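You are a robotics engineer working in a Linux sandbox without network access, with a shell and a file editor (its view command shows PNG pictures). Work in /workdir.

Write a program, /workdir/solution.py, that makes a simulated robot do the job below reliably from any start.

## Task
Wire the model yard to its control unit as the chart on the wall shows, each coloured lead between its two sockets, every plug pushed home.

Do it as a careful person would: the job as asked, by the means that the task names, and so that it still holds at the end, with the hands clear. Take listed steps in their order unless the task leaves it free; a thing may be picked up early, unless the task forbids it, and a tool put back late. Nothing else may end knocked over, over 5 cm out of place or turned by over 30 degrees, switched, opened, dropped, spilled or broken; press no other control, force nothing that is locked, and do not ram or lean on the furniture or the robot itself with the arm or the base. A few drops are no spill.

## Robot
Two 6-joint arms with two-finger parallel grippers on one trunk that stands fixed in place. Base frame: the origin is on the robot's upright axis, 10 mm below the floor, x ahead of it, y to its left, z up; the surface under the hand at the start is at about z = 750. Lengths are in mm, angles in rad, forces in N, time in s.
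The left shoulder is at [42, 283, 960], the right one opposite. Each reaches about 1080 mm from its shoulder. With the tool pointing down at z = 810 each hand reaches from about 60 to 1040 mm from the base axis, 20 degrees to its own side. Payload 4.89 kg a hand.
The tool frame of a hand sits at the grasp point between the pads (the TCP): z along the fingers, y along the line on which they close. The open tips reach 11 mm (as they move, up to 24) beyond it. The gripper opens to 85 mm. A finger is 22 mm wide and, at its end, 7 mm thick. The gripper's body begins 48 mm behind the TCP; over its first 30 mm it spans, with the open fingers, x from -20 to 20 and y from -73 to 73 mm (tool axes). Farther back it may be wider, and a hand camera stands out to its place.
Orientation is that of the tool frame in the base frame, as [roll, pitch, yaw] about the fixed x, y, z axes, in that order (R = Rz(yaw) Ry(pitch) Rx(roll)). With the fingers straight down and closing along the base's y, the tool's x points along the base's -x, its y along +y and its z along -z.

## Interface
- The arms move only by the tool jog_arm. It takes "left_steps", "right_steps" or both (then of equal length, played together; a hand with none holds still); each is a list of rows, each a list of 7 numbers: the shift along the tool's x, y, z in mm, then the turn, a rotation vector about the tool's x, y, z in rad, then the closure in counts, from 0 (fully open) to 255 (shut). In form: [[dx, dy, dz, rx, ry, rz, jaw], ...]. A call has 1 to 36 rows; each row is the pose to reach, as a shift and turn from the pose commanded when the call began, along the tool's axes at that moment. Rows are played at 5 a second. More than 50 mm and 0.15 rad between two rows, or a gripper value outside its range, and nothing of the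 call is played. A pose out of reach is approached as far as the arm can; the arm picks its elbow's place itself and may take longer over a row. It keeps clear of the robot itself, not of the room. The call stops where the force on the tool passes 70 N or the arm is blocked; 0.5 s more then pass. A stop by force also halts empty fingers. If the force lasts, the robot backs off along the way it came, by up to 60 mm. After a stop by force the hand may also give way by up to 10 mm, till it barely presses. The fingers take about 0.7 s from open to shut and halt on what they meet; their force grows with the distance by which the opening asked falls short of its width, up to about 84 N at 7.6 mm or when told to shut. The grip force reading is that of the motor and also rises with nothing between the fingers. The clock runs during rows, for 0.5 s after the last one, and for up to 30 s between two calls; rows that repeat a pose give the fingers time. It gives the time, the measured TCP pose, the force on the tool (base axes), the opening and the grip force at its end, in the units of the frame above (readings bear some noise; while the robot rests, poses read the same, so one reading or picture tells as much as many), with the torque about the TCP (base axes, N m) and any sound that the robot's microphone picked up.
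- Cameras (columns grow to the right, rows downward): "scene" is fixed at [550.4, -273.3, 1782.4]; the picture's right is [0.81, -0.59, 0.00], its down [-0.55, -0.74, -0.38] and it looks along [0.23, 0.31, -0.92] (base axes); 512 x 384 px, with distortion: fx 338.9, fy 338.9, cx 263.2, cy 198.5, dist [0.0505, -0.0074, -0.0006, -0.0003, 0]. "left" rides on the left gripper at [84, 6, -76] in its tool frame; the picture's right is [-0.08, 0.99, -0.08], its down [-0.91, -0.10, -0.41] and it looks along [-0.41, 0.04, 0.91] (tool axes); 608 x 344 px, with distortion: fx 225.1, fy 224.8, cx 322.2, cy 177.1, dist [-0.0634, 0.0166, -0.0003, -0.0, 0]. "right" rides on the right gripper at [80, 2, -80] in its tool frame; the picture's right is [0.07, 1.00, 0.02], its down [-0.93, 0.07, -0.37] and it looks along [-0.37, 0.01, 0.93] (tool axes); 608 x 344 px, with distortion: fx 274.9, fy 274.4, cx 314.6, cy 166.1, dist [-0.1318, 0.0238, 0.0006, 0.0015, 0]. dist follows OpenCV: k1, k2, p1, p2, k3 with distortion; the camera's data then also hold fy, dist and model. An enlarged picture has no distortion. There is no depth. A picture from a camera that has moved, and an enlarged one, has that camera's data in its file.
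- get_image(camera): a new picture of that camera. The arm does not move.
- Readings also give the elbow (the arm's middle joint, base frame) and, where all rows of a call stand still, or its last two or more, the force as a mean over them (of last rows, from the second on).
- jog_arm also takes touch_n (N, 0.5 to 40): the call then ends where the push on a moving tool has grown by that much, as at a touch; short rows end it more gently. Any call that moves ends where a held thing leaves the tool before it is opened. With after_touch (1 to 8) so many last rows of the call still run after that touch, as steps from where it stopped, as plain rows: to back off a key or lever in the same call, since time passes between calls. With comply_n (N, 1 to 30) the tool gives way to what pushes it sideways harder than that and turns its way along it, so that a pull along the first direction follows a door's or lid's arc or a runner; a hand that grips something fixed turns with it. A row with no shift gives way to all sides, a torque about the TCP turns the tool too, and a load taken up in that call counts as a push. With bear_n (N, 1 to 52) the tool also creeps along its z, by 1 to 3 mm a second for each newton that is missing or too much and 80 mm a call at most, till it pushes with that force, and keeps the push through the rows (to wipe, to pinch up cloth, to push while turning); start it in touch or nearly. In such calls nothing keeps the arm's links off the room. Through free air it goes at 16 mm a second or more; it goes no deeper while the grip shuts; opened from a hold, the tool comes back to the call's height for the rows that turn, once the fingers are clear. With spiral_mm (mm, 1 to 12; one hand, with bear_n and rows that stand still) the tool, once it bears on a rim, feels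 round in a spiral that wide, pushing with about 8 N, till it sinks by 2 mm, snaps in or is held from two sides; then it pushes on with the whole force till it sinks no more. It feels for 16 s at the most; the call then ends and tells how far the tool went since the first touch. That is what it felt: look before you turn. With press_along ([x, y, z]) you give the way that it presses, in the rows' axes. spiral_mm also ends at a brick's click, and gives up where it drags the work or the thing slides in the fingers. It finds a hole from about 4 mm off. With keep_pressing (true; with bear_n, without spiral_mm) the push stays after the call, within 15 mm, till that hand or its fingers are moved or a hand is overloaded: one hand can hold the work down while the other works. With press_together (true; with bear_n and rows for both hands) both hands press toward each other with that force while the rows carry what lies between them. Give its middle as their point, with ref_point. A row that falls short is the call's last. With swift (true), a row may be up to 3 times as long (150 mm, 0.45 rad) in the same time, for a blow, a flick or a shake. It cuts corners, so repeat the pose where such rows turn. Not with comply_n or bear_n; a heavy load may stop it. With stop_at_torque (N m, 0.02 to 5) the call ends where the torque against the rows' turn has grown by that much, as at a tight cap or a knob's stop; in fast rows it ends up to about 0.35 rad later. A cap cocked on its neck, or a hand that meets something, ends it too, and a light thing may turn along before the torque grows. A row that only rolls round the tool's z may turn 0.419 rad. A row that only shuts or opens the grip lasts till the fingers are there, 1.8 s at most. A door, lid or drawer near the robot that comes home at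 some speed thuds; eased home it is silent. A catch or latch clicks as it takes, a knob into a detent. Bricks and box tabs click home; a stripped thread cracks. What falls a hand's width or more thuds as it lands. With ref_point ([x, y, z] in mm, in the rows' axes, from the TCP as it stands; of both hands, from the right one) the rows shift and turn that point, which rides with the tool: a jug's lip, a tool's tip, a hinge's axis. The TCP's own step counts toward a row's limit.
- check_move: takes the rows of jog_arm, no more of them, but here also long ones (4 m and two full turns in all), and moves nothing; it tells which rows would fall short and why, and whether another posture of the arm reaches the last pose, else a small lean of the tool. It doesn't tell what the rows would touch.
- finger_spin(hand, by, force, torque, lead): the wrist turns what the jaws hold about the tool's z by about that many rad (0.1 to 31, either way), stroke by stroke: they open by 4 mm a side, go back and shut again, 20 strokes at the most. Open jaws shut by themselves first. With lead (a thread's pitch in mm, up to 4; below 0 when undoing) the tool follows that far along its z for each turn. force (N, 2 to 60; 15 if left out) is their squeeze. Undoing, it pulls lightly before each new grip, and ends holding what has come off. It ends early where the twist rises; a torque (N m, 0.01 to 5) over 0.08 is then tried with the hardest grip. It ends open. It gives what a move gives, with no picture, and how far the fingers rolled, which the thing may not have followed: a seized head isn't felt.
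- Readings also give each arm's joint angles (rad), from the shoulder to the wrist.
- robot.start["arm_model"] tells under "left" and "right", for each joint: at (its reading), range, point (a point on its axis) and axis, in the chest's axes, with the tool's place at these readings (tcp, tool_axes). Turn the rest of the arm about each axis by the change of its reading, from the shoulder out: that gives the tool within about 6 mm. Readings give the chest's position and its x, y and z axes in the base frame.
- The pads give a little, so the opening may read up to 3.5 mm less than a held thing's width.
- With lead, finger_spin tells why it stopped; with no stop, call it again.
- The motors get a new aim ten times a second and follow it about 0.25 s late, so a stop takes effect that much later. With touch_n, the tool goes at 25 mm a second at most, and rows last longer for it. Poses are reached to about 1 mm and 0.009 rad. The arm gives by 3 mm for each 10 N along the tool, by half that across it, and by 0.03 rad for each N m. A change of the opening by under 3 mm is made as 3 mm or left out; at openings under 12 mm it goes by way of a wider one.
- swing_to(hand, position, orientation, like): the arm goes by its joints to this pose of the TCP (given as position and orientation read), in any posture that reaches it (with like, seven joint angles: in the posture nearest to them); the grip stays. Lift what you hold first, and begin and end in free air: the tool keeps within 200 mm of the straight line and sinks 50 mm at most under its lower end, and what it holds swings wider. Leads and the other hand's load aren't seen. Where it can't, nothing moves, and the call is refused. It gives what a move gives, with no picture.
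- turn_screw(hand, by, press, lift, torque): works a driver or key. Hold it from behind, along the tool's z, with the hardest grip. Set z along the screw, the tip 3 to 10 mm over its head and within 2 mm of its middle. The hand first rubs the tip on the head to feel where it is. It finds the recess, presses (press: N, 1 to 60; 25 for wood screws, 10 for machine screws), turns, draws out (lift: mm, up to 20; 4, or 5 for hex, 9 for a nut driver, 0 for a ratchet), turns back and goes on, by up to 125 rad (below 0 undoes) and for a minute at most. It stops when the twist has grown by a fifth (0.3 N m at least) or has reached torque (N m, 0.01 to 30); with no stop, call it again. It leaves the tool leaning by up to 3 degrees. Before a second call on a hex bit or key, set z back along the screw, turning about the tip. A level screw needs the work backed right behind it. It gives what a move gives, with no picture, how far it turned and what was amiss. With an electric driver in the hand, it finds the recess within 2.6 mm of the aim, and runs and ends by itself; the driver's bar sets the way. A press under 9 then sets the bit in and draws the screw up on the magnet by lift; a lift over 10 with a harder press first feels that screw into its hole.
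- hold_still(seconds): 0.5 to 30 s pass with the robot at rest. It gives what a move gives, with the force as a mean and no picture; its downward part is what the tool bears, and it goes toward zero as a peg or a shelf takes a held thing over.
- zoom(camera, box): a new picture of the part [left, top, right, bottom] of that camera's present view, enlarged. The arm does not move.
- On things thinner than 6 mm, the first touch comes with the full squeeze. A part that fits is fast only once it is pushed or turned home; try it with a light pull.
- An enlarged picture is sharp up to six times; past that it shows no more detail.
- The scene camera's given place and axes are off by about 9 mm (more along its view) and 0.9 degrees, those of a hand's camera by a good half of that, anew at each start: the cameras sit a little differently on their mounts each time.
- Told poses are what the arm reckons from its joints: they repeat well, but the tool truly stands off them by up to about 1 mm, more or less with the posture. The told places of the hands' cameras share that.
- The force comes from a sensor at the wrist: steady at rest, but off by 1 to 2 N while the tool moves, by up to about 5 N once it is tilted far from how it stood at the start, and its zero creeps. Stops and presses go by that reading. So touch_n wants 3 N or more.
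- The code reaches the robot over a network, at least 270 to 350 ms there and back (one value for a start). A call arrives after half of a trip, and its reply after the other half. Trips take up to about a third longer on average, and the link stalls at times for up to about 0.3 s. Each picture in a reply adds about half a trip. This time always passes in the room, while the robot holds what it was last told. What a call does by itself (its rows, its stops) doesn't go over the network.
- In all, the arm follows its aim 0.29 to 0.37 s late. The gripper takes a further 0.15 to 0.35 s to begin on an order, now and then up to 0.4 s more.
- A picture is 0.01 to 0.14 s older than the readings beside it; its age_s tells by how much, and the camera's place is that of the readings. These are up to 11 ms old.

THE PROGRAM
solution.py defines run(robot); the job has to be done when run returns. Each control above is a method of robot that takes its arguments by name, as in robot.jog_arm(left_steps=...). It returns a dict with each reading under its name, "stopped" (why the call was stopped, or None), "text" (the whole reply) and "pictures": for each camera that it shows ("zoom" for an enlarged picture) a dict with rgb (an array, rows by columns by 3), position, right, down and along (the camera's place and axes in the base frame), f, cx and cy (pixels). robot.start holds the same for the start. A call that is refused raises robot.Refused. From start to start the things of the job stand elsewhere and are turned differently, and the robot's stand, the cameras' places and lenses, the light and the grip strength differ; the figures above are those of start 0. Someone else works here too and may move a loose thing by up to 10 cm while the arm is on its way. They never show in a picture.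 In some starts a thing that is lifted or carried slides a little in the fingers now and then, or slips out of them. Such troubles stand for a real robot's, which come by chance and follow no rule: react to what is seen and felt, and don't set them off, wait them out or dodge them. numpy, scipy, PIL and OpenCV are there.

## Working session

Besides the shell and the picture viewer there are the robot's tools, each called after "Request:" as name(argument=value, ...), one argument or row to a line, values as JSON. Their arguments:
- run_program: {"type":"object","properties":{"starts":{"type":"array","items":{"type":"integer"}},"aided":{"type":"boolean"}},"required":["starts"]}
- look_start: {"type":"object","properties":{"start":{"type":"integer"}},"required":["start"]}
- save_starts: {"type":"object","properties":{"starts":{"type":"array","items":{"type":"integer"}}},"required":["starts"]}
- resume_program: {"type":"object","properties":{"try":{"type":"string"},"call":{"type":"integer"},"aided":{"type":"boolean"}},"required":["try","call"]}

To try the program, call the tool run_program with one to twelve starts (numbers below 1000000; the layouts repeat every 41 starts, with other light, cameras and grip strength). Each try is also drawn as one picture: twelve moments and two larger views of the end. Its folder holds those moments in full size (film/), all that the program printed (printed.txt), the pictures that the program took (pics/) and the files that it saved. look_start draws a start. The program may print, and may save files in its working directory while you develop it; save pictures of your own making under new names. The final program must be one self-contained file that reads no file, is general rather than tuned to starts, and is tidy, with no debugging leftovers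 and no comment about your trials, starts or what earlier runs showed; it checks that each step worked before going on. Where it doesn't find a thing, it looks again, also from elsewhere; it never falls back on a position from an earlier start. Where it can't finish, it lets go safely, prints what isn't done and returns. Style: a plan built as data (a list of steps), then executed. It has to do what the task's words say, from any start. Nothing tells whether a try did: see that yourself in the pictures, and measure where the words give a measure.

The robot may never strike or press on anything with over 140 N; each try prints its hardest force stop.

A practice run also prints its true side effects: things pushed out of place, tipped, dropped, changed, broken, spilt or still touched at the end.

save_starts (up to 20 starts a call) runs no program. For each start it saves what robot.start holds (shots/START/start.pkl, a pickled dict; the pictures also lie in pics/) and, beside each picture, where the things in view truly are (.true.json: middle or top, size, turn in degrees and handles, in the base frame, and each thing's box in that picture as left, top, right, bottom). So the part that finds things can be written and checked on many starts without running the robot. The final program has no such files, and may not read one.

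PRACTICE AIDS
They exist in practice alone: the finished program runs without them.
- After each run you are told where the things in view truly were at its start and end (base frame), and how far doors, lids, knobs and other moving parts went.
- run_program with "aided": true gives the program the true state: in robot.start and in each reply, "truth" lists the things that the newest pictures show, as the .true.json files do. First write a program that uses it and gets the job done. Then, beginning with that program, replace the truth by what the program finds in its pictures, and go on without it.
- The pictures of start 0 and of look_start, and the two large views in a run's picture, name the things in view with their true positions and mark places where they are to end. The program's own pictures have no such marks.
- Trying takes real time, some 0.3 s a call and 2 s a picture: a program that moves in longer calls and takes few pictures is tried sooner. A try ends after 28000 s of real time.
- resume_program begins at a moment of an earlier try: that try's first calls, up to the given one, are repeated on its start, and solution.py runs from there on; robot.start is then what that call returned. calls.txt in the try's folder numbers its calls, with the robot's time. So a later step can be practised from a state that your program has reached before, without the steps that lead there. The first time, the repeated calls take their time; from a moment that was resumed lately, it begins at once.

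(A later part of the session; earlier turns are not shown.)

```bash
cd /workdir && wc -l solution.py && awk 'length>120 {print FILENAME": "FNR": "length}' solution.py && sed -n 1,420p solution.py
```

```text
1326 solution.py
solution.py: 1098: 121
"""Wires the model yard to its control unit as the chart on the wall shows."""
from collections import Counter
from contextlib import suppress
from dataclasses import dataclass, replace
from itertools import permutations, product

import cv2
import numpy as np
from scipy import ndimage
from scipy.optimize import least_squares, linear_sum_assignment, minimize
from scipy.spatial import cKDTree
from scipy.spatial.transform import Rotation

HANDS = {"left": 1, "right": -1}                # which way each hand's side lies
UP = np.array([0.0, 0.0, 1.0])
FINGERS_DOWN = np.diag([-1.0, 1.0, -1.0])
OPEN, SHUT = 85.0, 0.0                          # openings, mm
TIPS, FINGER = 24.2, np.array([11.0, 7.0])      # how far the shut tips reach; a finger's half width and thickness
GIVE = 0.28                                     # of the arm, at the fingertips, mm per N
UNSEEN, TABLE = -2, -1                          # labels of pixels that show no lead


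class Trouble(Exception):
    """A step did not work."""


# ---------------------------------------------------------------- geometry

def unit(v):
    return v / np.linalg.norm(v, axis=-1, keepdims=True)


def wrap(angle):
    return (angle + np.pi) % (2 * np.pi) - np.pi


def heading(yaw):
    return np.array([np.cos(yaw), np.sin(yaw), 0.0])


def bearing(way):
    return np.arctan2(way[1], way[0])


def turn(yaw, pitch=0.0, roll=0.0):
    """Axes (forward, left, up) of a thing with this heading and its nose raised by pitch."""
    return Rotation.from_euler("ZYX", [yaw, -pitch, roll]).as_matrix()


def angles_of(axes):
    yaw, down, roll = Rotation.from_matrix(axes).as_euler("ZYX")
    return np.array([yaw, -down, roll])


def pose(point, yaw=0.0, pitch=0.0, roll=0.0):
    """A hand's pose. With all angles 0 the fingers point down and the camera looks ahead."""
    return np.array([*point, yaw, pitch, roll], float)


def raised(at, height):
    return np.array([at[0], at[1], height, *at[3:]])


def tilted(at, pivot, angle):
    """The pose with its nose raised by this angle about the pivot."""
    leaning = at + pose(np.zeros(3), pitch=angle)
    return leaning + pose(pivot - carried(pivot, at, leaning))


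def carried(point, then, now):
    """Where a point has got to that rides with a hand from one pose to another."""
    return now[:3] + turn(*now[3:]) @ turn(*then[3:]).T @ (point - then[:3])


def other(hand):
    return "right" if hand == "left" else "left"


def meet(origins, rays):
    """The point nearest to all the rays."""
    across = [np.eye(3) - np.outer(r, r) for r in rays]
    return np.linalg.solve(sum(across), sum(a @ o for a, o in zip(across, origins)))


class View:
    """A picture with its camera; fix is the camera's mounting error (shift, turn)."""

    def __init__(self, shot, fix=np.zeros(6)):
        told = np.array([shot["right"], shot["down"], shot["along"]], float).T
        self.shot, self.rgb = shot, shot["rgb"]
        self.origin = np.array(shot["position"], float) + told @ fix[:3]
        self.axes = told @ Rotation.from_rotvec(fix[3:]).as_matrix()
        self.lens = np.array([[shot["f"], 0, shot["cx"]],
                              [0, shot.get("fy", shot["f"]), shot["cy"]], [0, 0, 1.0]])
        self.dist = np.array(shot.get("dist", np.zeros(5)), float)
        self.size = np.array(self.rgb.shape[1::-1])
        self.hidden = np.zeros(self.rgb.shape[:2], bool)

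    def project(self, points):
        q = (np.asarray(points, float) - self.origin) @ self.axes
        depth = np.maximum(q[..., 2], 1e-3)
        x, y = np.clip(q[..., 0] / depth, -9, 9), np.clip(q[..., 1] / depth, -9, 9)
        k1, k2, p1, p2, _ = self.dist
        r2 = np.minimum(x * x + y * y, 4.0)
        bend = 1 + k1 * r2 + k2 * r2 * r2
        u = x * bend + 2 * p1 * x * y + p2 * (r2 + 2 * x * x)
        v = y * bend + 2 * p2 * x * y + p1 * (r2 + 2 * y * y)
        return np.stack([u, v], -1) * np.diag(self.lens)[:2] + self.lens[:2, 2]

    def rays(self, pixels):
        flat = cv2.undistortPoints(np.array(pixels, float).reshape(-1, 1, 2), self.lens, self.dist)
        return unit(np.c_[flat[:, 0], np.ones(len(flat))] @ self.axes.T)

    def on_plane(self, pixels, point, normal):
        rays = self.rays(pixels)
        return self.origin + rays * ((point - self.origin) @ normal / (rays @ normal))[:, None]

    def shows(self, points, margin=0):
        pixels = self.project(points)
        return np.all((pixels >= margin) & (pixels <= self.size - 1 - margin), -1)

    def sample(self, cells):
        """What the picture shows at a grid of points."""
        pixels = self.project(cells).astype(np.float32)
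        return cv2.remap(self.rgb, pixels[..., 0], pixels[..., 1], cv2.INTER_LINEAR).astype(np.float32)

    def labels_at(self, points, labels):
        pixels = np.clip(np.rint(self.project(points)), -1, self.size).astype(int) + 1
        return np.pad(labels, 1, constant_values=UNSEEN)[pixels[..., 1], pixels[..., 0]]

    def hide_fingers(self, at, opening):
        """Marks what the fingers of a hand at this pose cover."""
        mask = np.zeros(self.hidden.shape, np.uint8)
        tip, pad, knuckle = (13 * (opening / OPEN) ** 2 - TIPS - 2, 13, 13), (15, 15, 26), (45, 20, 75)
        for sections, side in product(((tip, pad), (pad, knuckle)), (-1, 1)):
            corners = [[a * deep, side * (b + opening / 2), high] for high, deep, thick in sections
                       for a in (-1, 1) for b in (-4, thick)]
            pixels = self.project(at[:3] + corners @ turn(*at[3:]).T)
            cv2.fillConvexPoly(mask, cv2.convexHull(pixels.astype(np.int32)), 1)
        self.hidden = mask > 0
        return self


def grid(origin, down, rows, right, columns):
    return origin + np.asarray(rows)[:, None, None] * down + np.asarray(columns)[None, :, None] * right


# ---------------------------------------------------------------- the robot

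class Arm:
    """Where an arm's wrist stands for a pose of its hand."""

    def __init__(self, model, chest, side):
        base, _, _, elbow, wrist, offset, flange = np.array(model["point"], float)
        axes, tcp = np.array(model["axis"], float), np.array(model["tcp"], float)
        self.base, self.side = base + chest, side
        self.span = sum(np.linalg.norm(np.cross(link, axes[1])) for link in (elbow - base, wrist - elbow))
        self.inset = abs((offset - base) @ axes[1])
        self.setback = abs((flange - offset) @ axes[5])
        self.length = abs((tcp - offset) @ axes[6])
        self.twist = model["range"][-1][1]

    def wrist(self, at):
        """The forearm's end and the last joint's angle."""
        forward, _, up = turn(*at[3:]).T
        knuckle = at[:3] + self.length * up
        way = (knuckle - self.base)[:2]
        plane = np.arctan2(way[1], way[0]) + self.side * np.arcsin(min(1.0, self.inset / np.linalg.norm(way)))
        left = heading(plane + np.pi / 2)
        ahead = unit(np.cross(left, up))
        twist = np.arctan2(np.cross(ahead, forward) @ up, ahead @ forward)
        twist += 2 * np.pi * np.round((at[3] - plane - twist) / (2 * np.pi))
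        return knuckle - self.setback * ahead + self.side * self.inset * left, twist

    def reaches(self, at):
        wrist, twist = self.wrist(at)
        return 0.2 < np.linalg.norm(wrist - self.base) / self.span < 0.975 and abs(twist) < self.twist - 0.07


class Rig:
    """Moves the hands by poses in the base frame and takes corrected pictures."""

    def __init__(self, robot):
        self.robot, self.reading = robot, robot.start
        self.snapped = False                    # whether a plug was last heard going in, not coming out
        self.popped = False                     # whether one was heard coming out
        self.arms = {hand: Arm(robot.start["arm_model"][hand], np.array(robot.start["chest position"]), side)
                     for hand, side in HANDS.items()}
        self.opening = {hand: OPEN for hand in HANDS}
        self.aim = {hand: np.zeros(6) for hand in HANDS}
        self.aim = {hand: self.at(hand) for hand in HANDS}
        self.fix = {hand: np.zeros(6) for hand in HANDS}
        self.first = {hand: (robot.start["pictures"].get(hand) or self.shot(hand), self.at(hand))
                      for hand in HANDS}

    def at(self, hand):
        tool = Rotation.from_euler("xyz", self.reading[hand + "_orientation"]).as_matrix()
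        yaw, pitch, roll = angles_of(tool @ FINGERS_DOWN)
        return pose(self.reading[hand + "_position"], self.aim[hand][3] + wrap(yaw - self.aim[hand][3]), pitch, roll)

    def width(self, hand):
        return self.reading[hand + "_grip_width"]

    def force(self, hand):
        return np.array(self.reading[hand + "_ft_force"])

    def rows(self, hand, poses):
        aim = self.aim[hand]
        tool = turn(*aim[3:]) @ FINGERS_DOWN
        jaw = float(np.clip(255 * (1 - self.opening[hand] / OPEN), 0, 255))
        return [[*map(float, tool.T @ (p[:3] - aim[:3])),
                 *map(float, Rotation.from_matrix(tool.T @ turn(*p[3:]) @ FINGERS_DOWN).as_rotvec()), jaw]
                for p in poses]

    def play(self, poses, **options):
        """Plays {hand: poses}; gives the reason if the call was stopped."""
        steps = {hand + "_steps": self.rows(hand, rows) for hand, rows in poses.items()}
        self.reading = self.robot.jog_arm(**steps, **options)
        heard = str(self.reading.get("heard"))
        if "snap" in heard or "pop" in heard:
            self.snapped = heard.rfind("snap") > heard.rfind("pop")
            self.popped |= "pop" in heard
        for hand, rows in poses.items():
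            self.aim[hand] = rows[-1]
            if self.reading["stopped"] or np.linalg.norm(self.at(hand)[:3] - rows[-1][:3]) > 2.5:
                self.aim[hand] = self.at(hand)
        return self.reading["stopped"]

    def path(self, hand, goals, step):
        poses, last = [], self.aim[hand]
        for goal in goals:
            count = int(max(np.linalg.norm(goal[:3] - last[:3]) / step,
                            np.linalg.norm(goal[3:] - last[3:]) / 0.12)) + 1
            poses += [last + (goal - last) * (k + 1) / count for k in range(count)]
            last = goal
        return poses

    def move_all(self, goals, step=40.0, **options):
        """Takes each hand through its goals on straight lines; gives the reason if stopped."""
        paths = {hand: self.path(hand, way, step) for hand, way in goals.items()}
        count = max(map(len, paths.values()))
        for start in range(0, count, 24):
            part = range(start, min(start + 24, count))
            stopped = self.play({hand: [way[min(k, len(way) - 1)] for k in part] for hand, way in paths.items()},
                                **options)
            if stopped:
                return stopped
        return None

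    def move(self, hand, *goals, opening=None, **options):
        if opening is not None:
            self.opening[hand] = opening
        return self.move_all({hand: goals}, **options)

    def settle(self, hand, goal):
        """Takes out what a free hand still stands off its goal."""
        for _ in range(3):
            if np.linalg.norm(self.at(hand)[:3] - goal[:3]) < 0.45:
                break
            self.aim[hand] = pose(self.at(hand)[:3], *self.aim[hand][3:])
            self.play({hand: [goal]})

    def strain(self, hand, goal):
        """Aims at a goal that the hand may be held back from; gives the reason if stopped."""
        stopped = self.play({hand: self.path(hand, [goal, goal, goal], 1.5)})
        if not stopped:
            self.aim[hand] = goal
        return stopped

    def grip(self, hand, opening):
        self.opening[hand] = opening
        self.play({hand: [self.aim[hand]] * 2})
        return self.width(hand)

    def shot(self, camera):
        return self.robot.get_image(camera=camera)["pictures"][camera]

    def camera(self, hand, at=None):
        """The hand's camera as it stands with the hand at this pose (its picture is stale)."""
        shot, then = self.first[hand]
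        at = self.at(hand) if at is None else at
        since = turn(*at[3:]) @ turn(*then[3:]).T
        moved = {key: since @ shot[key] for key in ("right", "down", "along")}
        moved["position"] = carried(shot["position"], then, at)
        return View({**shot, **moved}, self.fix[hand])

    def zoom(self, hand, box):
        reply = self.robot.zoom(camera=hand, box=[int(edge) for edge in box])
        return View(reply["pictures"]["zoom"], self.fix[hand]).hide_fingers(self.at(hand), self.width(hand))

    def look(self, hand, points=None, margin=6):
        """A new picture; with points, enlarged around them."""
        if points is None:
            return View(self.shot(hand), self.fix[hand])
        camera = self.camera(hand)
        pixels = camera.project(points).reshape(-1, 2)
        low = np.clip(pixels.min(0) - margin, 0, camera.size - 40)
        return self.zoom(hand, [*low, *np.clip(pixels.max(0) + margin, low + 40, camera.size)])

    def facing(self, hand, point, distance, yaw, slant):
        """The pose from which the camera looks straight at the point, slant (rad) ahead of straight down."""
        along = self.camera(hand, np.zeros(6)).axes[:, 2]
        pitch = slant - np.arctan2(along[0], -along[2])
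        camera = self.camera(hand, pose(np.zeros(3), yaw, pitch))
        return pose(point - distance * camera.axes[:, 2] - camera.origin, yaw, pitch)


# ---------------------------------------------------------------- the sockets

ROW = np.array([6, 5, 4, 2.5, 1.5, 0.5, -0.5, -1.5, -2.5, -4, -5, -6])    # in pitches, from the left
CONTROL, YARD = range(3, 9), (0, 1, 2, 9, 10, 11)


def find_rings(rgb):
    """Middles of the light, elliptic rings with a dark hole."""
    grey = cv2.GaussianBlur(rgb.astype(np.float32).mean(2), (0, 0), 0.7)
    grey = cv2.resize(grey, None, fx=2, fy=2, interpolation=cv2.INTER_CUBIC)
    found = []
    for level in np.geomspace(28, 190, 16):
        outlines, tree = cv2.findContours((grey > level).astype(np.uint8), cv2.RETR_CCOMP, cv2.CHAIN_APPROX_NONE)
        for outline, (_, _, child, parent) in zip(outlines, tree[0] if outlines else []):
            if parent >= 0 or child < 0 or tree[0][child][0] >= 0 or not 24 < len(outline) < 1500:
                continue
            disc, hole = cv2.moments(outline), cv2.moments(outlines[child])
            if not 0.02 * disc["m00"] < hole["m00"] < 0.5 * disc["m00"]:
                continue
            middle = np.array([disc["m10"], disc["m01"]]) / disc["m00"]
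            spread = 4 * np.array([[disc["mu20"], disc["mu11"]], [disc["mu11"], disc["mu02"]]]) / disc["m00"]
            rounded = np.linalg.cholesky(np.linalg.inv(spread))
            uneven = np.linalg.norm((outline[:, 0] - middle) @ rounded, axis=1).std()
            offset = np.linalg.norm((np.array([hole["m10"], hole["m01"]]) / hole["m00"] - middle) @ rounded)
            if uneven < 0.05 and offset < 0.2:
                found.append([*((middle - 0.5) / 2), np.sqrt(disc["m00"] / np.pi) / 2])
    found, rings = np.array(found).reshape(-1, 3), []
    while len(found):
        same = np.linalg.norm(found[:, :2] - found[0, :2], axis=1) < found[0, 2] / 2
        if same.sum() >= 3:
            rings.append(np.median(found[same, :2], 0))
        found = found[~same]
    return np.array(rings).reshape(-1, 2)


def number_rings(views):
    """Which socket each ring in these pictures (from one place) is: {socket: ray}."""
    rings = [(view, find_rings(view.rgb)) for view in views]
    rays = np.vstack([np.zeros((0, 3))] + [view.rays(pixels) for view, pixels in rings if len(pixels)])
    rays = rays[rays[:, 2] < -0.1]
    level = rays[:, :2] / -rays[:, 2:]
    best = {}
    for a, b in permutations(level, 2):
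        if a[1] - b[1] < 0.03 or abs(a[0] - b[0]) > a[1] - b[1]:
            continue
        for first in range(len(ROW) - 3):
            pitch = (a - b) / (ROW[first] - ROW[first + 3])
            off = np.linalg.norm(a + np.outer(ROW - ROW[first], pitch)[:, None] - level, axis=2)
            hits = np.flatnonzero(off.min(1) < 0.17 * np.linalg.norm(pitch))
            if len(hits) > len(best):
                best = {k: rays[off[k].argmin()] for k in hits}
    return best if len(best) >= 8 else {}


@dataclass
class Yard:
    """The row of sockets, and the table in front of it."""
    sockets: np.ndarray

    def __post_init__(self):
        step, self.middle = np.polyfit(ROW, self.sockets, 1)
        self.pitch = np.linalg.norm(step)
        self.yaw = np.arctan2(-step[0], step[1])
        self.inward, self.left = heading(self.yaw), heading(self.yaw + np.pi / 2)
        self.scale = self.pitch / 50.0
        self.table = self.middle[2] - 45.0 * self.scale

    def point(self, out, side, height):
        """The point that far out from the face, to the left of the middle, and over the table."""
        return raised(self.middle - out * self.inward + side * self.left, self.table + height)

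    def out(self, point):
        return (self.middle - point[..., :3]) @ self.inward

    def side(self, point):
        return (point[..., :3] - self.middle) @ self.left


def adjust(sockets, pictures):
    """Fits the sockets and the cameras' mounting errors to the rings in [(hand, shot)]."""
    def unpack(x):
        return x[12:].reshape(-1, 3), dict(zip(HANDS, x[:12].reshape(2, 6) * [1, 1, 1, 1e-3, 1e-3, 1e-3]))

    def misses(x):
        """For each picture: how far (mm) each ring lies from each socket."""
        points, fix = unpack(x)
        for (hand, shot), pixels in zip(pictures, rings):
            view = View(shot, fix[hand])
            yield (view.project(points) - pixels[:, None]) * ((points - view.origin) @ view.axes[:, 2:]) / shot["f"]

    def residuals(x):
        points = unpack(x)[0]
        bends = [np.diff(panel, 2, axis=0).ravel() for panel in np.split(points, [CONTROL.start, CONTROL.stop])]
        return np.concatenate([*(miss[pair].ravel() for miss, pair in zip(misses(x), pairs)),
                               0.02 * x[:12], 0.1 * np.diff(points[:, 2]), *bends])

    rings = [find_rings(shot["rgb"]) for _, shot in pictures]
    fit = np.r_[np.zeros(12), sockets.ravel()]
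    for reach in (24, 10, 3, 1):
        pairs = [np.linalg.norm(miss, axis=2) < reach for miss in misses(fit)]
        fit = least_squares(residuals, fit, loss="soft_l1", f_scale=0.4, max_nfev=40).x
    if sum(pair.sum(0) for pair in pairs).reshape(-1, 3).sum(1).min() < 5:
        raise Trouble("the sockets could not be measured")
    return unpack(fit)


# ---------------------------------------------------------------- colours

COLOURS = ("red", "orange", "yellow", "green", "blue", "white")
HUES = np.radians([24, 46, 83, 175, 252])       # of the first five, seen from the table's tint


def tint(rgb):
```

```bash
cd /workdir && sed -n 420,880p solution.py
```

```text
def tint(rgb):
    """Colour without brightness, as a complex number."""
    r, g, b = np.moveaxis(rgb / (np.linalg.norm(rgb, axis=-1, keepdims=True) + 1e-3), -1, 0)
    return (r - g) / np.sqrt(2) + 1j * (r + g - 2 * b) / np.sqrt(6)


def blur(image, sigma, weight=None):
    """Gaussian mean, of the weighted pixels alone if a weight is given."""
    if np.iscomplexobj(image):
        return blur(image.real, sigma, weight) + 1j * blur(image.imag, sigma, weight)
    if weight is not None:
        mean = (image * weight).sum() / (weight.sum() + 1e-6)
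        return (blur(image * weight, sigma) + 1e-3 * mean) / (blur(weight, sigma) + 1e-3)
    return cv2.GaussianBlur(image.astype(np.float32), (0, 0), sigma)


class Tabletop:
    """A view of the table, with the colour that the bare table has at each pixel."""

    def __init__(self, view, yard):
        self.view, self.rgb = view, blur(view.rgb, 0.7) + 4
        pixels = np.indices(view.size).T
        ground = view.on_plane(pixels, yard.point(0, 0, 0), UP).reshape(*pixels.shape[:2], 3)
        self.seen = (yard.out(ground) > 8) & (yard.out(ground) < 550) & (np.abs(yard.side(ground)) < 560)
        self.seen &= (self.rgb.max(2) > 24) & ~view.hidden
        sample = self.seen if self.seen.any() else ~self.seen
        self.per_mm = view.lens[0, 0] / np.median(np.linalg.norm(ground - view.origin, axis=2)[sample])
        tints = tint(self.rgb)
        self.shift = tints - complex(np.median(tints[sample].real), np.median(tints[sample].imag))
        rim = int(1.5 * self.per_mm) + 1
        bare = self.seen & ~ndimage.binary_dilation(np.abs(blur(self.shift, self.per_mm)) > 0.06, iterations=rim)
        for _ in range(2):
            self.table = np.dstack([blur(self.rgb[..., k], 9 * self.per_mm, bare) for k in range(3)]) + 1e-3
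            bare &= ~ndimage.binary_dilation(blur(self.rgb / self.table, 1.0)[..., 2] > 1.22, iterations=rim)


def ridge(image, width):
    return image > 0.85 * ndimage.maximum_filter(image, int(width) | 1)


class Palette:
    """The colours of the table and of the leads, learnt from one camera's views of all leads."""

    def __init__(self, tops):
        self.table = np.median(np.concatenate([top.table[top.seen] for top in tops]), 0)
        gains, shifts = [], []
        for top in tops:
            gain = top.rgb / top.table
            core = top.seen & ridge(np.linalg.norm((gain - 1) * self.table, axis=2), 7 * top.per_mm)
            gains.append(gain[core])
            shifts.append(top.shift[core])
        gains, shifts = np.concatenate(gains), np.concatenate(shifts)
        white = (gains[:, 2] > 1.3) & (gains[:, 0] > 0.8)
        vivid = ~white & (np.abs(shifts) > 0.17)
        hues = HUES.copy()
        warm = vivid & (np.abs(np.angle(shifts) - HUES[:2].mean()) < 0.5)
        hues[:2] = np.percentile(np.angle(shifts[warm]), [15, 85]) if warm.any() else HUES[:2]
        for _ in range(6):
            nearest = np.cos(np.angle(shifts)[:, None] - hues).argmax(1)
            groups = [vivid & (nearest == k) for k in range(len(HUES))]
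            hues = np.array([np.angle(shifts[own].sum() + np.exp(1j * hue)) for own, hue in zip(groups, HUES)])
        self.leads = []
        for colour, own in zip(COLOURS, (*groups, white)):
            if own.sum() < 20:
                raise Trouble(f"the {colour} lead was not seen")
            strength = gains[own, 2] if colour == "white" else np.abs(shifts[own])
            self.leads.append(self.table * np.median(gains[own][strength >= np.median(strength)], 0))

    def label(self, top):
        """Each pixel's colour number (or TABLE, or UNSEEN), by unmixing it into table and lead."""
        flat = top.rgb / top.table * self.table
        pull = 0.16 * np.linalg.norm(self.table)
        pixels = np.dstack([flat, np.full(flat.shape[:2], pull)])
        shares, misses = [], []
        for lead in self.leads:
            mix = np.array([[*self.table, pull], [*lead, pull]])
            parts = pixels @ np.linalg.pinv(mix)
            shares.append(parts[..., 1] / np.maximum(parts.sum(2), 0.5))
            misses.append(np.linalg.norm(pixels - parts @ mix, axis=2) + 1e3 * (shares[-1] < 0.1))
        nearest = np.argmin(misses, 0)
        share = np.take_along_axis(np.array(shares), nearest[None], 0)[0]
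        sure = np.clip(share, 0, 1) ** 4
        votes = [blur((nearest == k) * sure, 1.2 * top.per_mm) for k in range(len(COLOURS))]
        labels = np.where(share > 0.48, np.argmax(votes, 0), TABLE)
        for k in range(len(COLOURS)):
            own = (labels == k) & top.seen
            width = max(2, int(round(1.5 * top.per_mm)))
            parts, _ = ndimage.label(ndimage.binary_opening(own, np.ones((width, width))), np.ones((3, 3)))
            labels[own & ((parts == 0) | (np.bincount(parts.ravel())[parts] < 110 * top.per_mm ** 2))] = TABLE
        labels[~top.seen] = UNSEEN
        return labels


# ---------------------------------------------------------------- plugs and cords

PIN, BODY, SLEEVE = 9.5, 26.0, 12.0             # lengths of a plug's parts, at scale 1
GIRTH, DIAGONAL, NECK, CORD = 12.0, 17.0, 7.2, 4.0      # widths of its body (flat, on edge), its sleeve and the cord


@dataclass
class Spot:
    """A place on a lead, and the way the lead runs there (on a plug: toward the pin)."""
    middle: np.ndarray
    yaw: float
    match: float = 0.0                          # how much it looks like a plug
    opening: float = 0.0                        # of the fingers that come down around it
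    room: float = 0.0                           # to spare around these

    def local(self, points):
        return ((points - self.middle) @ turn(self.yaw))[..., :2]


def spot_plugs(own, unsure, scale):
    """Plugs in a map of one colour (1 mm cells, rows away from the yard): [(row, column, turn, match)]."""
    along, across = (a.ravel() for a in np.meshgrid(np.arange(-33, 24, 1.5), np.arange(-12, 13, 1.5)))
    half = np.select([np.abs(along) < BODY / 2, along > 0, along > -BODY / 2 - SLEEVE], [GIRTH, -18, NECK], CORD) / 2
    inside = (np.abs(across) < half - 0.4) * np.where((np.abs(across) > 2) != (along < -BODY / 2 - 4), 1, 0.3)
    outside = (np.abs(across) > half + 2) * (np.abs(np.abs(along) - BODY / 2 - 0.5) > 2) / (4 + np.abs(across))
    weight = inside / inside.sum() - 1.3 * outside / outside.sum()
    inner, outer = (cv2.distanceTransform(m.astype(np.uint8), cv2.DIST_L2, 5) for m in (own, ~own))
    swell = np.clip(np.median(inner[own & ridge(inner, 5)]) - 2.3, -0.5, 1.5)
    image = np.maximum(np.clip(0.5 + (blur(inner - outer, 0.8) - swell) / 3, 0, 1), 0.4 * unsure)

    def match(row, column, yaw):
        offsets = -scale * (along + 1j * across) * np.exp(1j * yaw)
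        return ndimage.map_coordinates(image, [row + offsets.real, column + offsets.imag], order=1) @ weight

    yaws, rough, found = np.arange(40) * np.pi / 20, [], []
    for row, column in 2 * np.argwhere(inner[::2, ::2] - swell > 3.8)[:900]:
        matches = match(row, column, yaws[:, None])
        rough.append((matches.max(), row, column, yaws[matches.argmax()]))
    for first, *start in sorted(rough, reverse=True):
        if first > 0.45 and len(found) < 6 and all(np.hypot(start[0] - f[0], start[1] - f[1]) > 9 for f in found):
            best = minimize(lambda x: -match(*x), start, method="Nelder-Mead", options={
                "initial_simplex": start + np.vstack([np.zeros(3), np.diag([1, 1, 0.08])]), "xatol": 0.02})
            found.append((*best.x, -best.fun))
    return found


def looks_home(view, yard, socket, colour, palette):
    """Whether a plug of this colour is seen reaching right up to the socket's ring."""
    top = yard.sockets[socket] + yard.scale * GIRTH / 2 * UP
    front, body, beside = (np.median(view.sample(grid(top, -yard.inward, outs, yard.left, sides)), (0, 1)) + 4
                           for outs, sides in (((3.8, 4.3, 4.8), (-2, 0, 2)), (range(8, 19), (-2, 0, 2)),
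                                               (range(8, 19), (-15, 15))))
    unlike = np.abs(tint(np.array(palette.leads)) - tint(body))
    return (np.linalg.norm(front - body) < 0.3 * np.linalg.norm(np.maximum(body, palette.table))
            and np.linalg.norm(beside - body) > 0.3 * np.linalg.norm(body)
            and unlike[COLOURS.index(colour)] < unlike.min() + 0.08)


class Layout:
    """Where the leads lie on the table: all their points and their loose plugs, by colour."""

    def __init__(self, yard, labelled, seated):
        cells = grid(yard.point(0, 560, 5), -yard.inward, np.arange(550), -yard.left, np.arange(1120))
        merged, nearest = np.full(cells.shape[:2], UNSEEN), np.full(cells.shape[:2], np.inf)
        block = np.array([[-out, a, b] for out in (0, BODY + 5) for a in (-8, 8) for b in (-8, 8)]) @ turn(yard.yaw).T
        found = [[] for _ in COLOURS]
        for view, labels in labelled:
            labels = labels.astype(np.int16)
            for socket in seated:
                outline = cv2.convexHull(view.project(yard.sockets[socket] + block).astype(np.int32))
                cv2.fillConvexPoly(labels, outline, UNSEEN)
            flat, distance = view.labels_at(cells, labels), np.linalg.norm(cells - view.origin, axis=2)
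            nearer = (flat != UNSEEN) & (distance < nearest)
            merged[nearer], nearest[nearer] = flat[nearer], distance[nearer]
            for k in np.unique(flat[flat > TABLE]):
                found[k] += spot_plugs(flat == k, (flat != k) & (flat != TABLE), yard.scale)
        self.points = {colour: cells[::2, ::2][merged[::2, ::2] == k] for k, colour in enumerate(COLOURS)}
        self.plugs = {colour: [] for colour in COLOURS}
        for (colour, plugs), spots in zip(self.plugs.items(), found):
            for row, column, yaw, match in sorted(spots, key=lambda spot: -spot[3]):
                middle = yard.point(row, 560 - column, yard.scale * GIRTH / 2)
                apart = all(np.any(np.abs(plug.local(middle)) > [26, 9]) for plug in plugs)
                if match > 0.55 and apart and len(plugs) + list(seated.values()).count(colour) < 2:
                    plugs.append(Spot(middle, yard.yaw + wrap(yaw), match))

    def others(self, colour):
        """The points of the other leads."""
        return np.vstack([self.points[lead] for lead in COLOURS if lead != colour])

    def ends(self, colour):
        """The middles of a lead's loose plugs; where none stands out, its thickest place."""
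        own = self.points[colour]
        if not len(own):
            raise Trouble(f"the {colour} lead was not seen")
        return ([plug.middle for plug in self.plugs[colour] if plug.match > 0.77]
                or [own[cKDTree(own).query_ball_point(own, 13, return_length=True).argmax()]])


# ---------------------------------------------------------------- the chart

INKS = np.array([[0.85, 0.16, 0.14], [0.98, 0.48, 0.1], [0.98, 0.82, 0.12],
                 [0.12, 0.55, 0.25], [0.14, 0.33, 0.85], [1.0, 1.0, 1.0]])      # as COLOURS, on white paper


def lettering(grey, ink):
    """The inked part of a picture, in a form that can be compared by a dot product."""
    if not ink.any():
        raise Trouble("a label could not be read")
    patch = cv2.resize(grey[ndimage.find_objects(ink.astype(int))[0]], (72, 20), interpolation=cv2.INTER_AREA)
    patch = blur(patch, 1.0).ravel()
    return unit(patch - patch.mean())


def read_label(view, yard, socket):
    """The name or digit over a socket."""
    cells = grid(yard.sockets[socket], yard.scale * UP, np.arange(38, 9, -0.2),
                 yard.scale * yard.left, np.arange(25, -25, -0.2))
    if view.labels_at(cells, view.hidden.astype(int)).any():
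        raise Trouble("a label was out of sight")
    grey = blur(view.sample(cells).mean(2), 0.8)
    if socket in CONTROL:
        grey = grey[:, 70:180]
    level = np.percentile(grey, [10, 93]).mean()
    parts, count = ndimage.label(grey > level)
    light = parts == 1 + np.argmax(np.bincount(parts.ravel(), minlength=count + 2)[1:])
    if socket in CONTROL:
        return lettering(grey, light)
    plate = ndimage.binary_erosion(ndimage.binary_fill_holes(light), iterations=3)
    return lettering(-grey, plate & (grey < level))


def chart_rows(view, yard):
    """[(colour of the line, digit, name)] for the rows of the chart."""
    cells = grid(yard.point(-270, 0, 0), UP, np.arange(430, 40, -0.5), yard.left, np.arange(330, -330, -0.5))
    rgb = view.sample(cells)
    grey = blur(rgb.mean(2), 0.8)
    paper = cv2.morphologyEx(blur(rgb, 2.0), cv2.MORPH_CLOSE, np.ones((91, 91))) + 1
    dark = (blur(rgb, 1.5) / paper).max(2) < 0.45
    gaps, _ = ndimage.label(~dark)
    dark |= np.bincount(gaps.ravel())[gaps] < 9000
    blocks = cv2.morphologyEx(dark.astype(np.uint8), cv2.MORPH_OPEN, np.ones((41, 41)))
    parts, _ = ndimage.label(blocks)
    boxes = [(np.array([rows.start + rows.stop, columns.start + columns.stop]) // 2, (rows, columns))
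             for rows, columns in ndimage.find_objects(parts)
             if rows.stop - rows.start < 85 and blocks[rows, columns].mean() > 0.85]
    found = []
    for (left, digit), (right, name) in permutations(boxes, 2):
        if abs(left[0] - right[0]) < 22 and 400 < right[1] - left[1] < 700 and grey[name].size > 2 * grey[digit].size:
            line = tuple((np.linspace(left, right, 100)[22:62] + [12, 0]).round().astype(int).T)
            texts = [grey[box][5:-5, 5:-5] for box in (digit, name)]
            found.append((np.median(rgb[line], 0) / np.median(paper[line], 0),
                          *(lettering(text, text > np.percentile(text, [10, 97]).mean()) for text in texts)))
    return found


def read_chart(view, yard, labels):
    """{colour: its two sockets}."""
    rows = chart_rows(view, yard)
    if len(rows) != len(COLOURS):
        raise Trouble("the chart's rows were not found")
    lines, digits, names = map(np.array, zip(*rows))
    likeness = (1 - np.abs(tint(lines)[:, None] - tint(INKS)),
                digits @ np.array([labels[k] for k in CONTROL]).T, names @ np.array([labels[k] for k in YARD]).T)
    choices = [linear_sum_assignment(-like)[1] for like in likeness]
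    if min(like[range(len(rows)), choice].min() for like, choice in zip(likeness, choices)) < 0.6:
        raise Trouble("the chart could not be read")
    return {COLOURS[colour]: tuple(sorted((CONTROL[digit], YARD[name]))) for colour, digit, name in zip(*choices)}


# ---------------------------------------------------------------- looking

PARK = {hand: pose([300, 360 * side, 1080]) for hand, side in HANDS.items()}
GROUPS = (("left", (0, 1, 2)), ("left", (3, 4, 5)), ("right", (9, 10, 11)), ("right", (6, 7, 8)))  # seen together
BULK = np.array([[20, 66, 45], [20, -66, 45], [-20, 66, 45], [-20, -66, 45], [-118, 32, 50], [-118, -32, 50]])


class Eyes:
    """Takes the hands to where their cameras can see things, and tells what they see."""

    def __init__(self, rig):
        self.rig, self.yard, self.palettes = rig, None, {}

    def allows(self, hand, at):
        """Whether the hand reaches this pose, clear of the side wall, the yard and the parked hand."""
        arm, yard = self.rig.arms[hand], self.yard
        bulk = at[:3] + BULK @ turn(*at[3:]).T
        return (np.linalg.norm((at - PARK[other(hand)])[:2]) > 270 and arm.reaches(at)
                and yard.side(arm.wrist(at)[0]) > -528 and yard.side(bulk).min() > -580
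                and np.all((yard.out(bulk) > 8) | (bulk[:, 2] > yard.table + 96 * yard.scale)))

    def hand_near(self, point):
        """The hand on the point's side; near the middle, the one that is out already."""
        return max(HANDS, key=lambda hand: HANDS[hand] * self.yard.side(point) + 180 * (not self.is_parked(hand)))

    def is_parked(self, hand):
        return np.linalg.norm(self.rig.aim[hand] - PARK[hand]) < 20

    def travel(self, goals, opening):
        """Takes the hands to {hand: pose}, over the leads and plugs; a hand that has none is parked first."""
        rig, safe = self.rig, self.yard.table + 115
        idle = {hand: PARK[hand] for hand in HANDS if hand not in goals and not self.is_parked(hand)}
        for hand in HANDS:
            if rig.aim[hand][2] < safe - 20:
                rig.move(hand, raised(rig.aim[hand], safe), step=25)
        for moves in filter(None, (idle, goals)):
            rig.opening.update({hand: opening for hand in moves})
            if rig.move_all({hand: [raised(goal, max(goal[2], safe)), goal] for hand, goal in moves.items()}):
                raise Trouble("an arm was stopped on its way")

    def viewpoint(self, hand, point, distance, slant, yaw=0.0):
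        """The least slanted pose, from this slant on, from which the hand can look at the point."""
        for more in np.arange(0, 0.5, 0.05):
            for aside in (0, 40, -40, 80, -80, 130, -130):
                at = self.rig.facing(hand, point + aside * self.yard.left, distance, self.yard.yaw + yaw, slant + more)
                if self.allows(hand, at):
                    return at
                if not self.rig.arms[hand].reaches(at):
                    break
        raise Trouble("there is no place to look from")

    def find_yard(self):
        rig = self.rig
        rig.opening = {hand: SHUT for hand in HANDS}
        for ahead, shift, pitch in ((560, -60, 0.55), (500, -60, 0.6), (620, -100, 0.55), (560, 20, 0.45)):
            rays, origins = [], []
            rig.move_all({hand: [pose([ahead, shift + 190 * side, 1040], 0, pitch)] for hand, side in HANDS.items()})
            for hand in HANDS:
                views = [rig.zoom(hand, [left, 90, left + 280, 250]) for left in (50, 280)]
                rays.append(number_rings(views))
                origins.append(views[0].origin)
            both = sorted(set(rays[0]) & set(rays[1]))
            if len(both) >= 4:
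                step, middle = np.polyfit(ROW[both], [meet(origins, [r[k] for r in rays]) for k in both], 1)
                self.yard = Yard(middle + np.outer(ROW, step))
                if 0.8 < self.yard.scale < 1.2:
                    return
        raise Trouble("the row of sockets was not found")

    def measure_sockets(self):
        rig, yard, pictures = self.rig, self.yard, []
        for hand, side in HANDS.items():
            for along, distance, slant, yaw in ((4.5, 230, 0.95, 0), (4.0, 230, 0.7, -0.7), (4.0, 210, 0.45, 0),
                                                (2.5, 230, 0.7, 0.7), (1.0, 230, 0.95, 0), (1.0, 230, 0.7, -0.7),
                                                (2.5, 330, 0.8, 0)):
                target = yard.middle + side * along * yard.pitch * yard.left
                with suppress(Trouble):
                    self.travel({hand: self.viewpoint(hand, target, distance, slant, side * yaw)}, SHUT)
                    near = np.abs(ROW - side * along) <= distance / 90
                    pictures.append((hand, rig.look(hand, yard.sockets[near], 32).shot))
        sockets, rig.fix = adjust(yard.sockets, pictures)
        self.yard = Yard(sockets)

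    def read_wiring(self):
        """{colour: its two sockets}, from the chart and the sockets' labels."""
        rig, yard, labels = self.rig, self.yard, {}
        for reader, distance in (("right", 560), ("left", 520), ("right", 480), ("left", 440)):
            with suppress(Trouble):
                for hand, group in GROUPS:
                    middle = yard.sockets[group[1]] + 25 * UP
                    self.travel({hand: self.viewpoint(hand, middle + 15 * UP, distance / 2.2, 1.05)}, OPEN)
                    view = rig.look(hand, grid(middle, UP, [-22, 22], yard.left, [-82, 82]))
                    labels.update({socket: read_label(view, yard, socket) for socket in group})
                middle = yard.point(-270, 0, 240)
                self.travel({reader: self.viewpoint(reader, middle + 40 * UP, distance, 1.5)}, OPEN)
                return read_chart(rig.look(reader, grid(middle, UP, [-160, 130], yard.left, [-240, 240])), yard, labels)
        raise Trouble("the chart could not be read")

    def tabletop(self, hand, outs, sides):
        corners = [self.yard.point(out, side, 0) for out in outs for side in sides]
        return Tabletop(self.rig.look(hand, corners, 0), self.yard)

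    def learn_colours(self):
        """Lets each camera see all the leads."""
        for (out, aside), hand in product(((170, 0), (120, -70), (250, 70)), reversed(HANDS)):
            if hand not in self.palettes:
                with suppress(Trouble):
                    self.travel({hand: self.viewpoint(hand, self.yard.point(out, aside, 0), 470, 0.2)}, SHUT)
                    self.palettes[hand] = Palette([self.tabletop(hand, (out - 150, out + 170), (aside, aside + side))
                                                   for side in (450, -450)])
        if len(self.palettes) < len(HANDS):
            raise Trouble("not all the leads were seen")

    def labelled(self, hand, outs, sides):
        top = self.tabletop(hand, outs, sides)
        return top.view, self.palettes[hand].label(top)

    def survey(self, seated):
        """The layout of the whole table."""
        tiles = []
        for outs, aim, slant in (((0, 270), 30, 0.35), ((130, 420), 190, 0.05), ((250, 540), 310, 0.05)):
            self.travel({hand: self.viewpoint(hand, self.yard.point(aim, 210 * side, 0), 400, slant)
                         for hand, side in HANDS.items()}, SHUT)
            tiles += [self.labelled(hand, outs, (-40 * side, 480 * side)) for hand, side in HANDS.items()]
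        return Layout(self.yard, tiles, seated)

    def scan(self, hand, point, seated):
        """The layout around a point, seen from above it."""
        self.travel({hand: self.viewpoint(hand, point, 330, 0.0)}, OPEN)
        outs, sides = self.yard.out(point) + [-100, 100], self.yard.side(point) + [-170, 170]
        return Layout(self.yard, [self.labelled(hand, outs, sides)], seated)

    def doubtful_sockets(self, seated):
        """The sockets among {socket: colour} where no plug of that colour is seen flush with the ring."""
        yard, doubtful = self.yard, []
        for hand, group in GROUPS:
            middle = yard.sockets[group[1]] - 20 * yard.inward
            self.travel({hand: self.viewpoint(hand, middle, 250, 0.45)}, OPEN)
            view = self.rig.look(hand, grid(middle, yard.inward, [-35, 35], yard.left, [-75, 75]))
            doubtful += [socket for socket in group if socket in seated
                         and not looks_home(view, yard, socket, seated[socket], self.palettes[hand])]
        return doubtful


# ---------------------------------------------------------------- handling

PLUG_OPENING, CORD_OPENING = 20.0, 15.0
SLIDE = 2.5                                     # a hand that gets this far past home has slid along the plug
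PATIENCE = 12                                   # failed steps after which a lead is given up
UNREADABLE = (ValueError, IndexError, cv2.error)        # raised where a picture holds nothing to work on
SEARCH = ((0, 0), (0, 2.4), (0, -2.4), (2.4, 0), (-2.4, 0), (0, 4.8), (0, -4.8))    # around a socket: left, up
# Stages of a push: force, further tilt, and how much of the pin may still stand out if it is to go on.
PUSHES = ((18, 0, 12.0), (30, 0, 8.5), (45, 0, 7.2), (58, 0, 6.5), *[(55, 0.09, 6.5)] * 4)


def room(spot, opening, own, foreign):
    """How far the open fingers stay from other things when they come down on either side of a spot."""
    local = spot.local(own)
    beside = np.abs(local[:, 1]) > opening / 2 - 0.5
    things = np.abs(np.vstack([local[beside], spot.local(foreign)]))
    return np.min(np.max(things - FINGER - [0, opening / 2], axis=1), initial=50.0)


def gap(points, others):
    return cKDTree(others).query(points)[0].min() if len(points) and len(others) else np.inf


def farthest(points, others):
    return points[cKDTree(others).query(points)[0].argmax()]


def cheapest(options):
    """The choice of the least cost among (cost, choice), or None."""
    return min(options, key=lambda option: option[0], default=(0, None))[1]


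class Job:
    """The steps that a plan is made of, and what is known of the wiring so far."""

    def __init__(self, robot):
        self.rig = Rig(robot)
        self.eyes = Eyes(self.rig)
        self.wiring = {}                        # colour: its sockets, from the left
        self.seated = {}                        # socket: colour of the plug in it
        self.failures = Counter()               # by colour; under None, those of the other steps
        self.missed = []                        # where grips were tried in steps that did not work
        self.last_seen = {}                     # colour: about where its loose plugs are
        self.surveyed = None                    # the layout, till something is moved
        self.holder = None                      # the hand that has shut on something
        self.slides = 0                         # pushes in which the fingers slid along the plug
        self.inspected = False

    @property
    def yard(self):
        return self.eyes.yard

    @property
    def by_sleeve(self):
        """Whether the grip is too weak to push a plug by its sides."""
```

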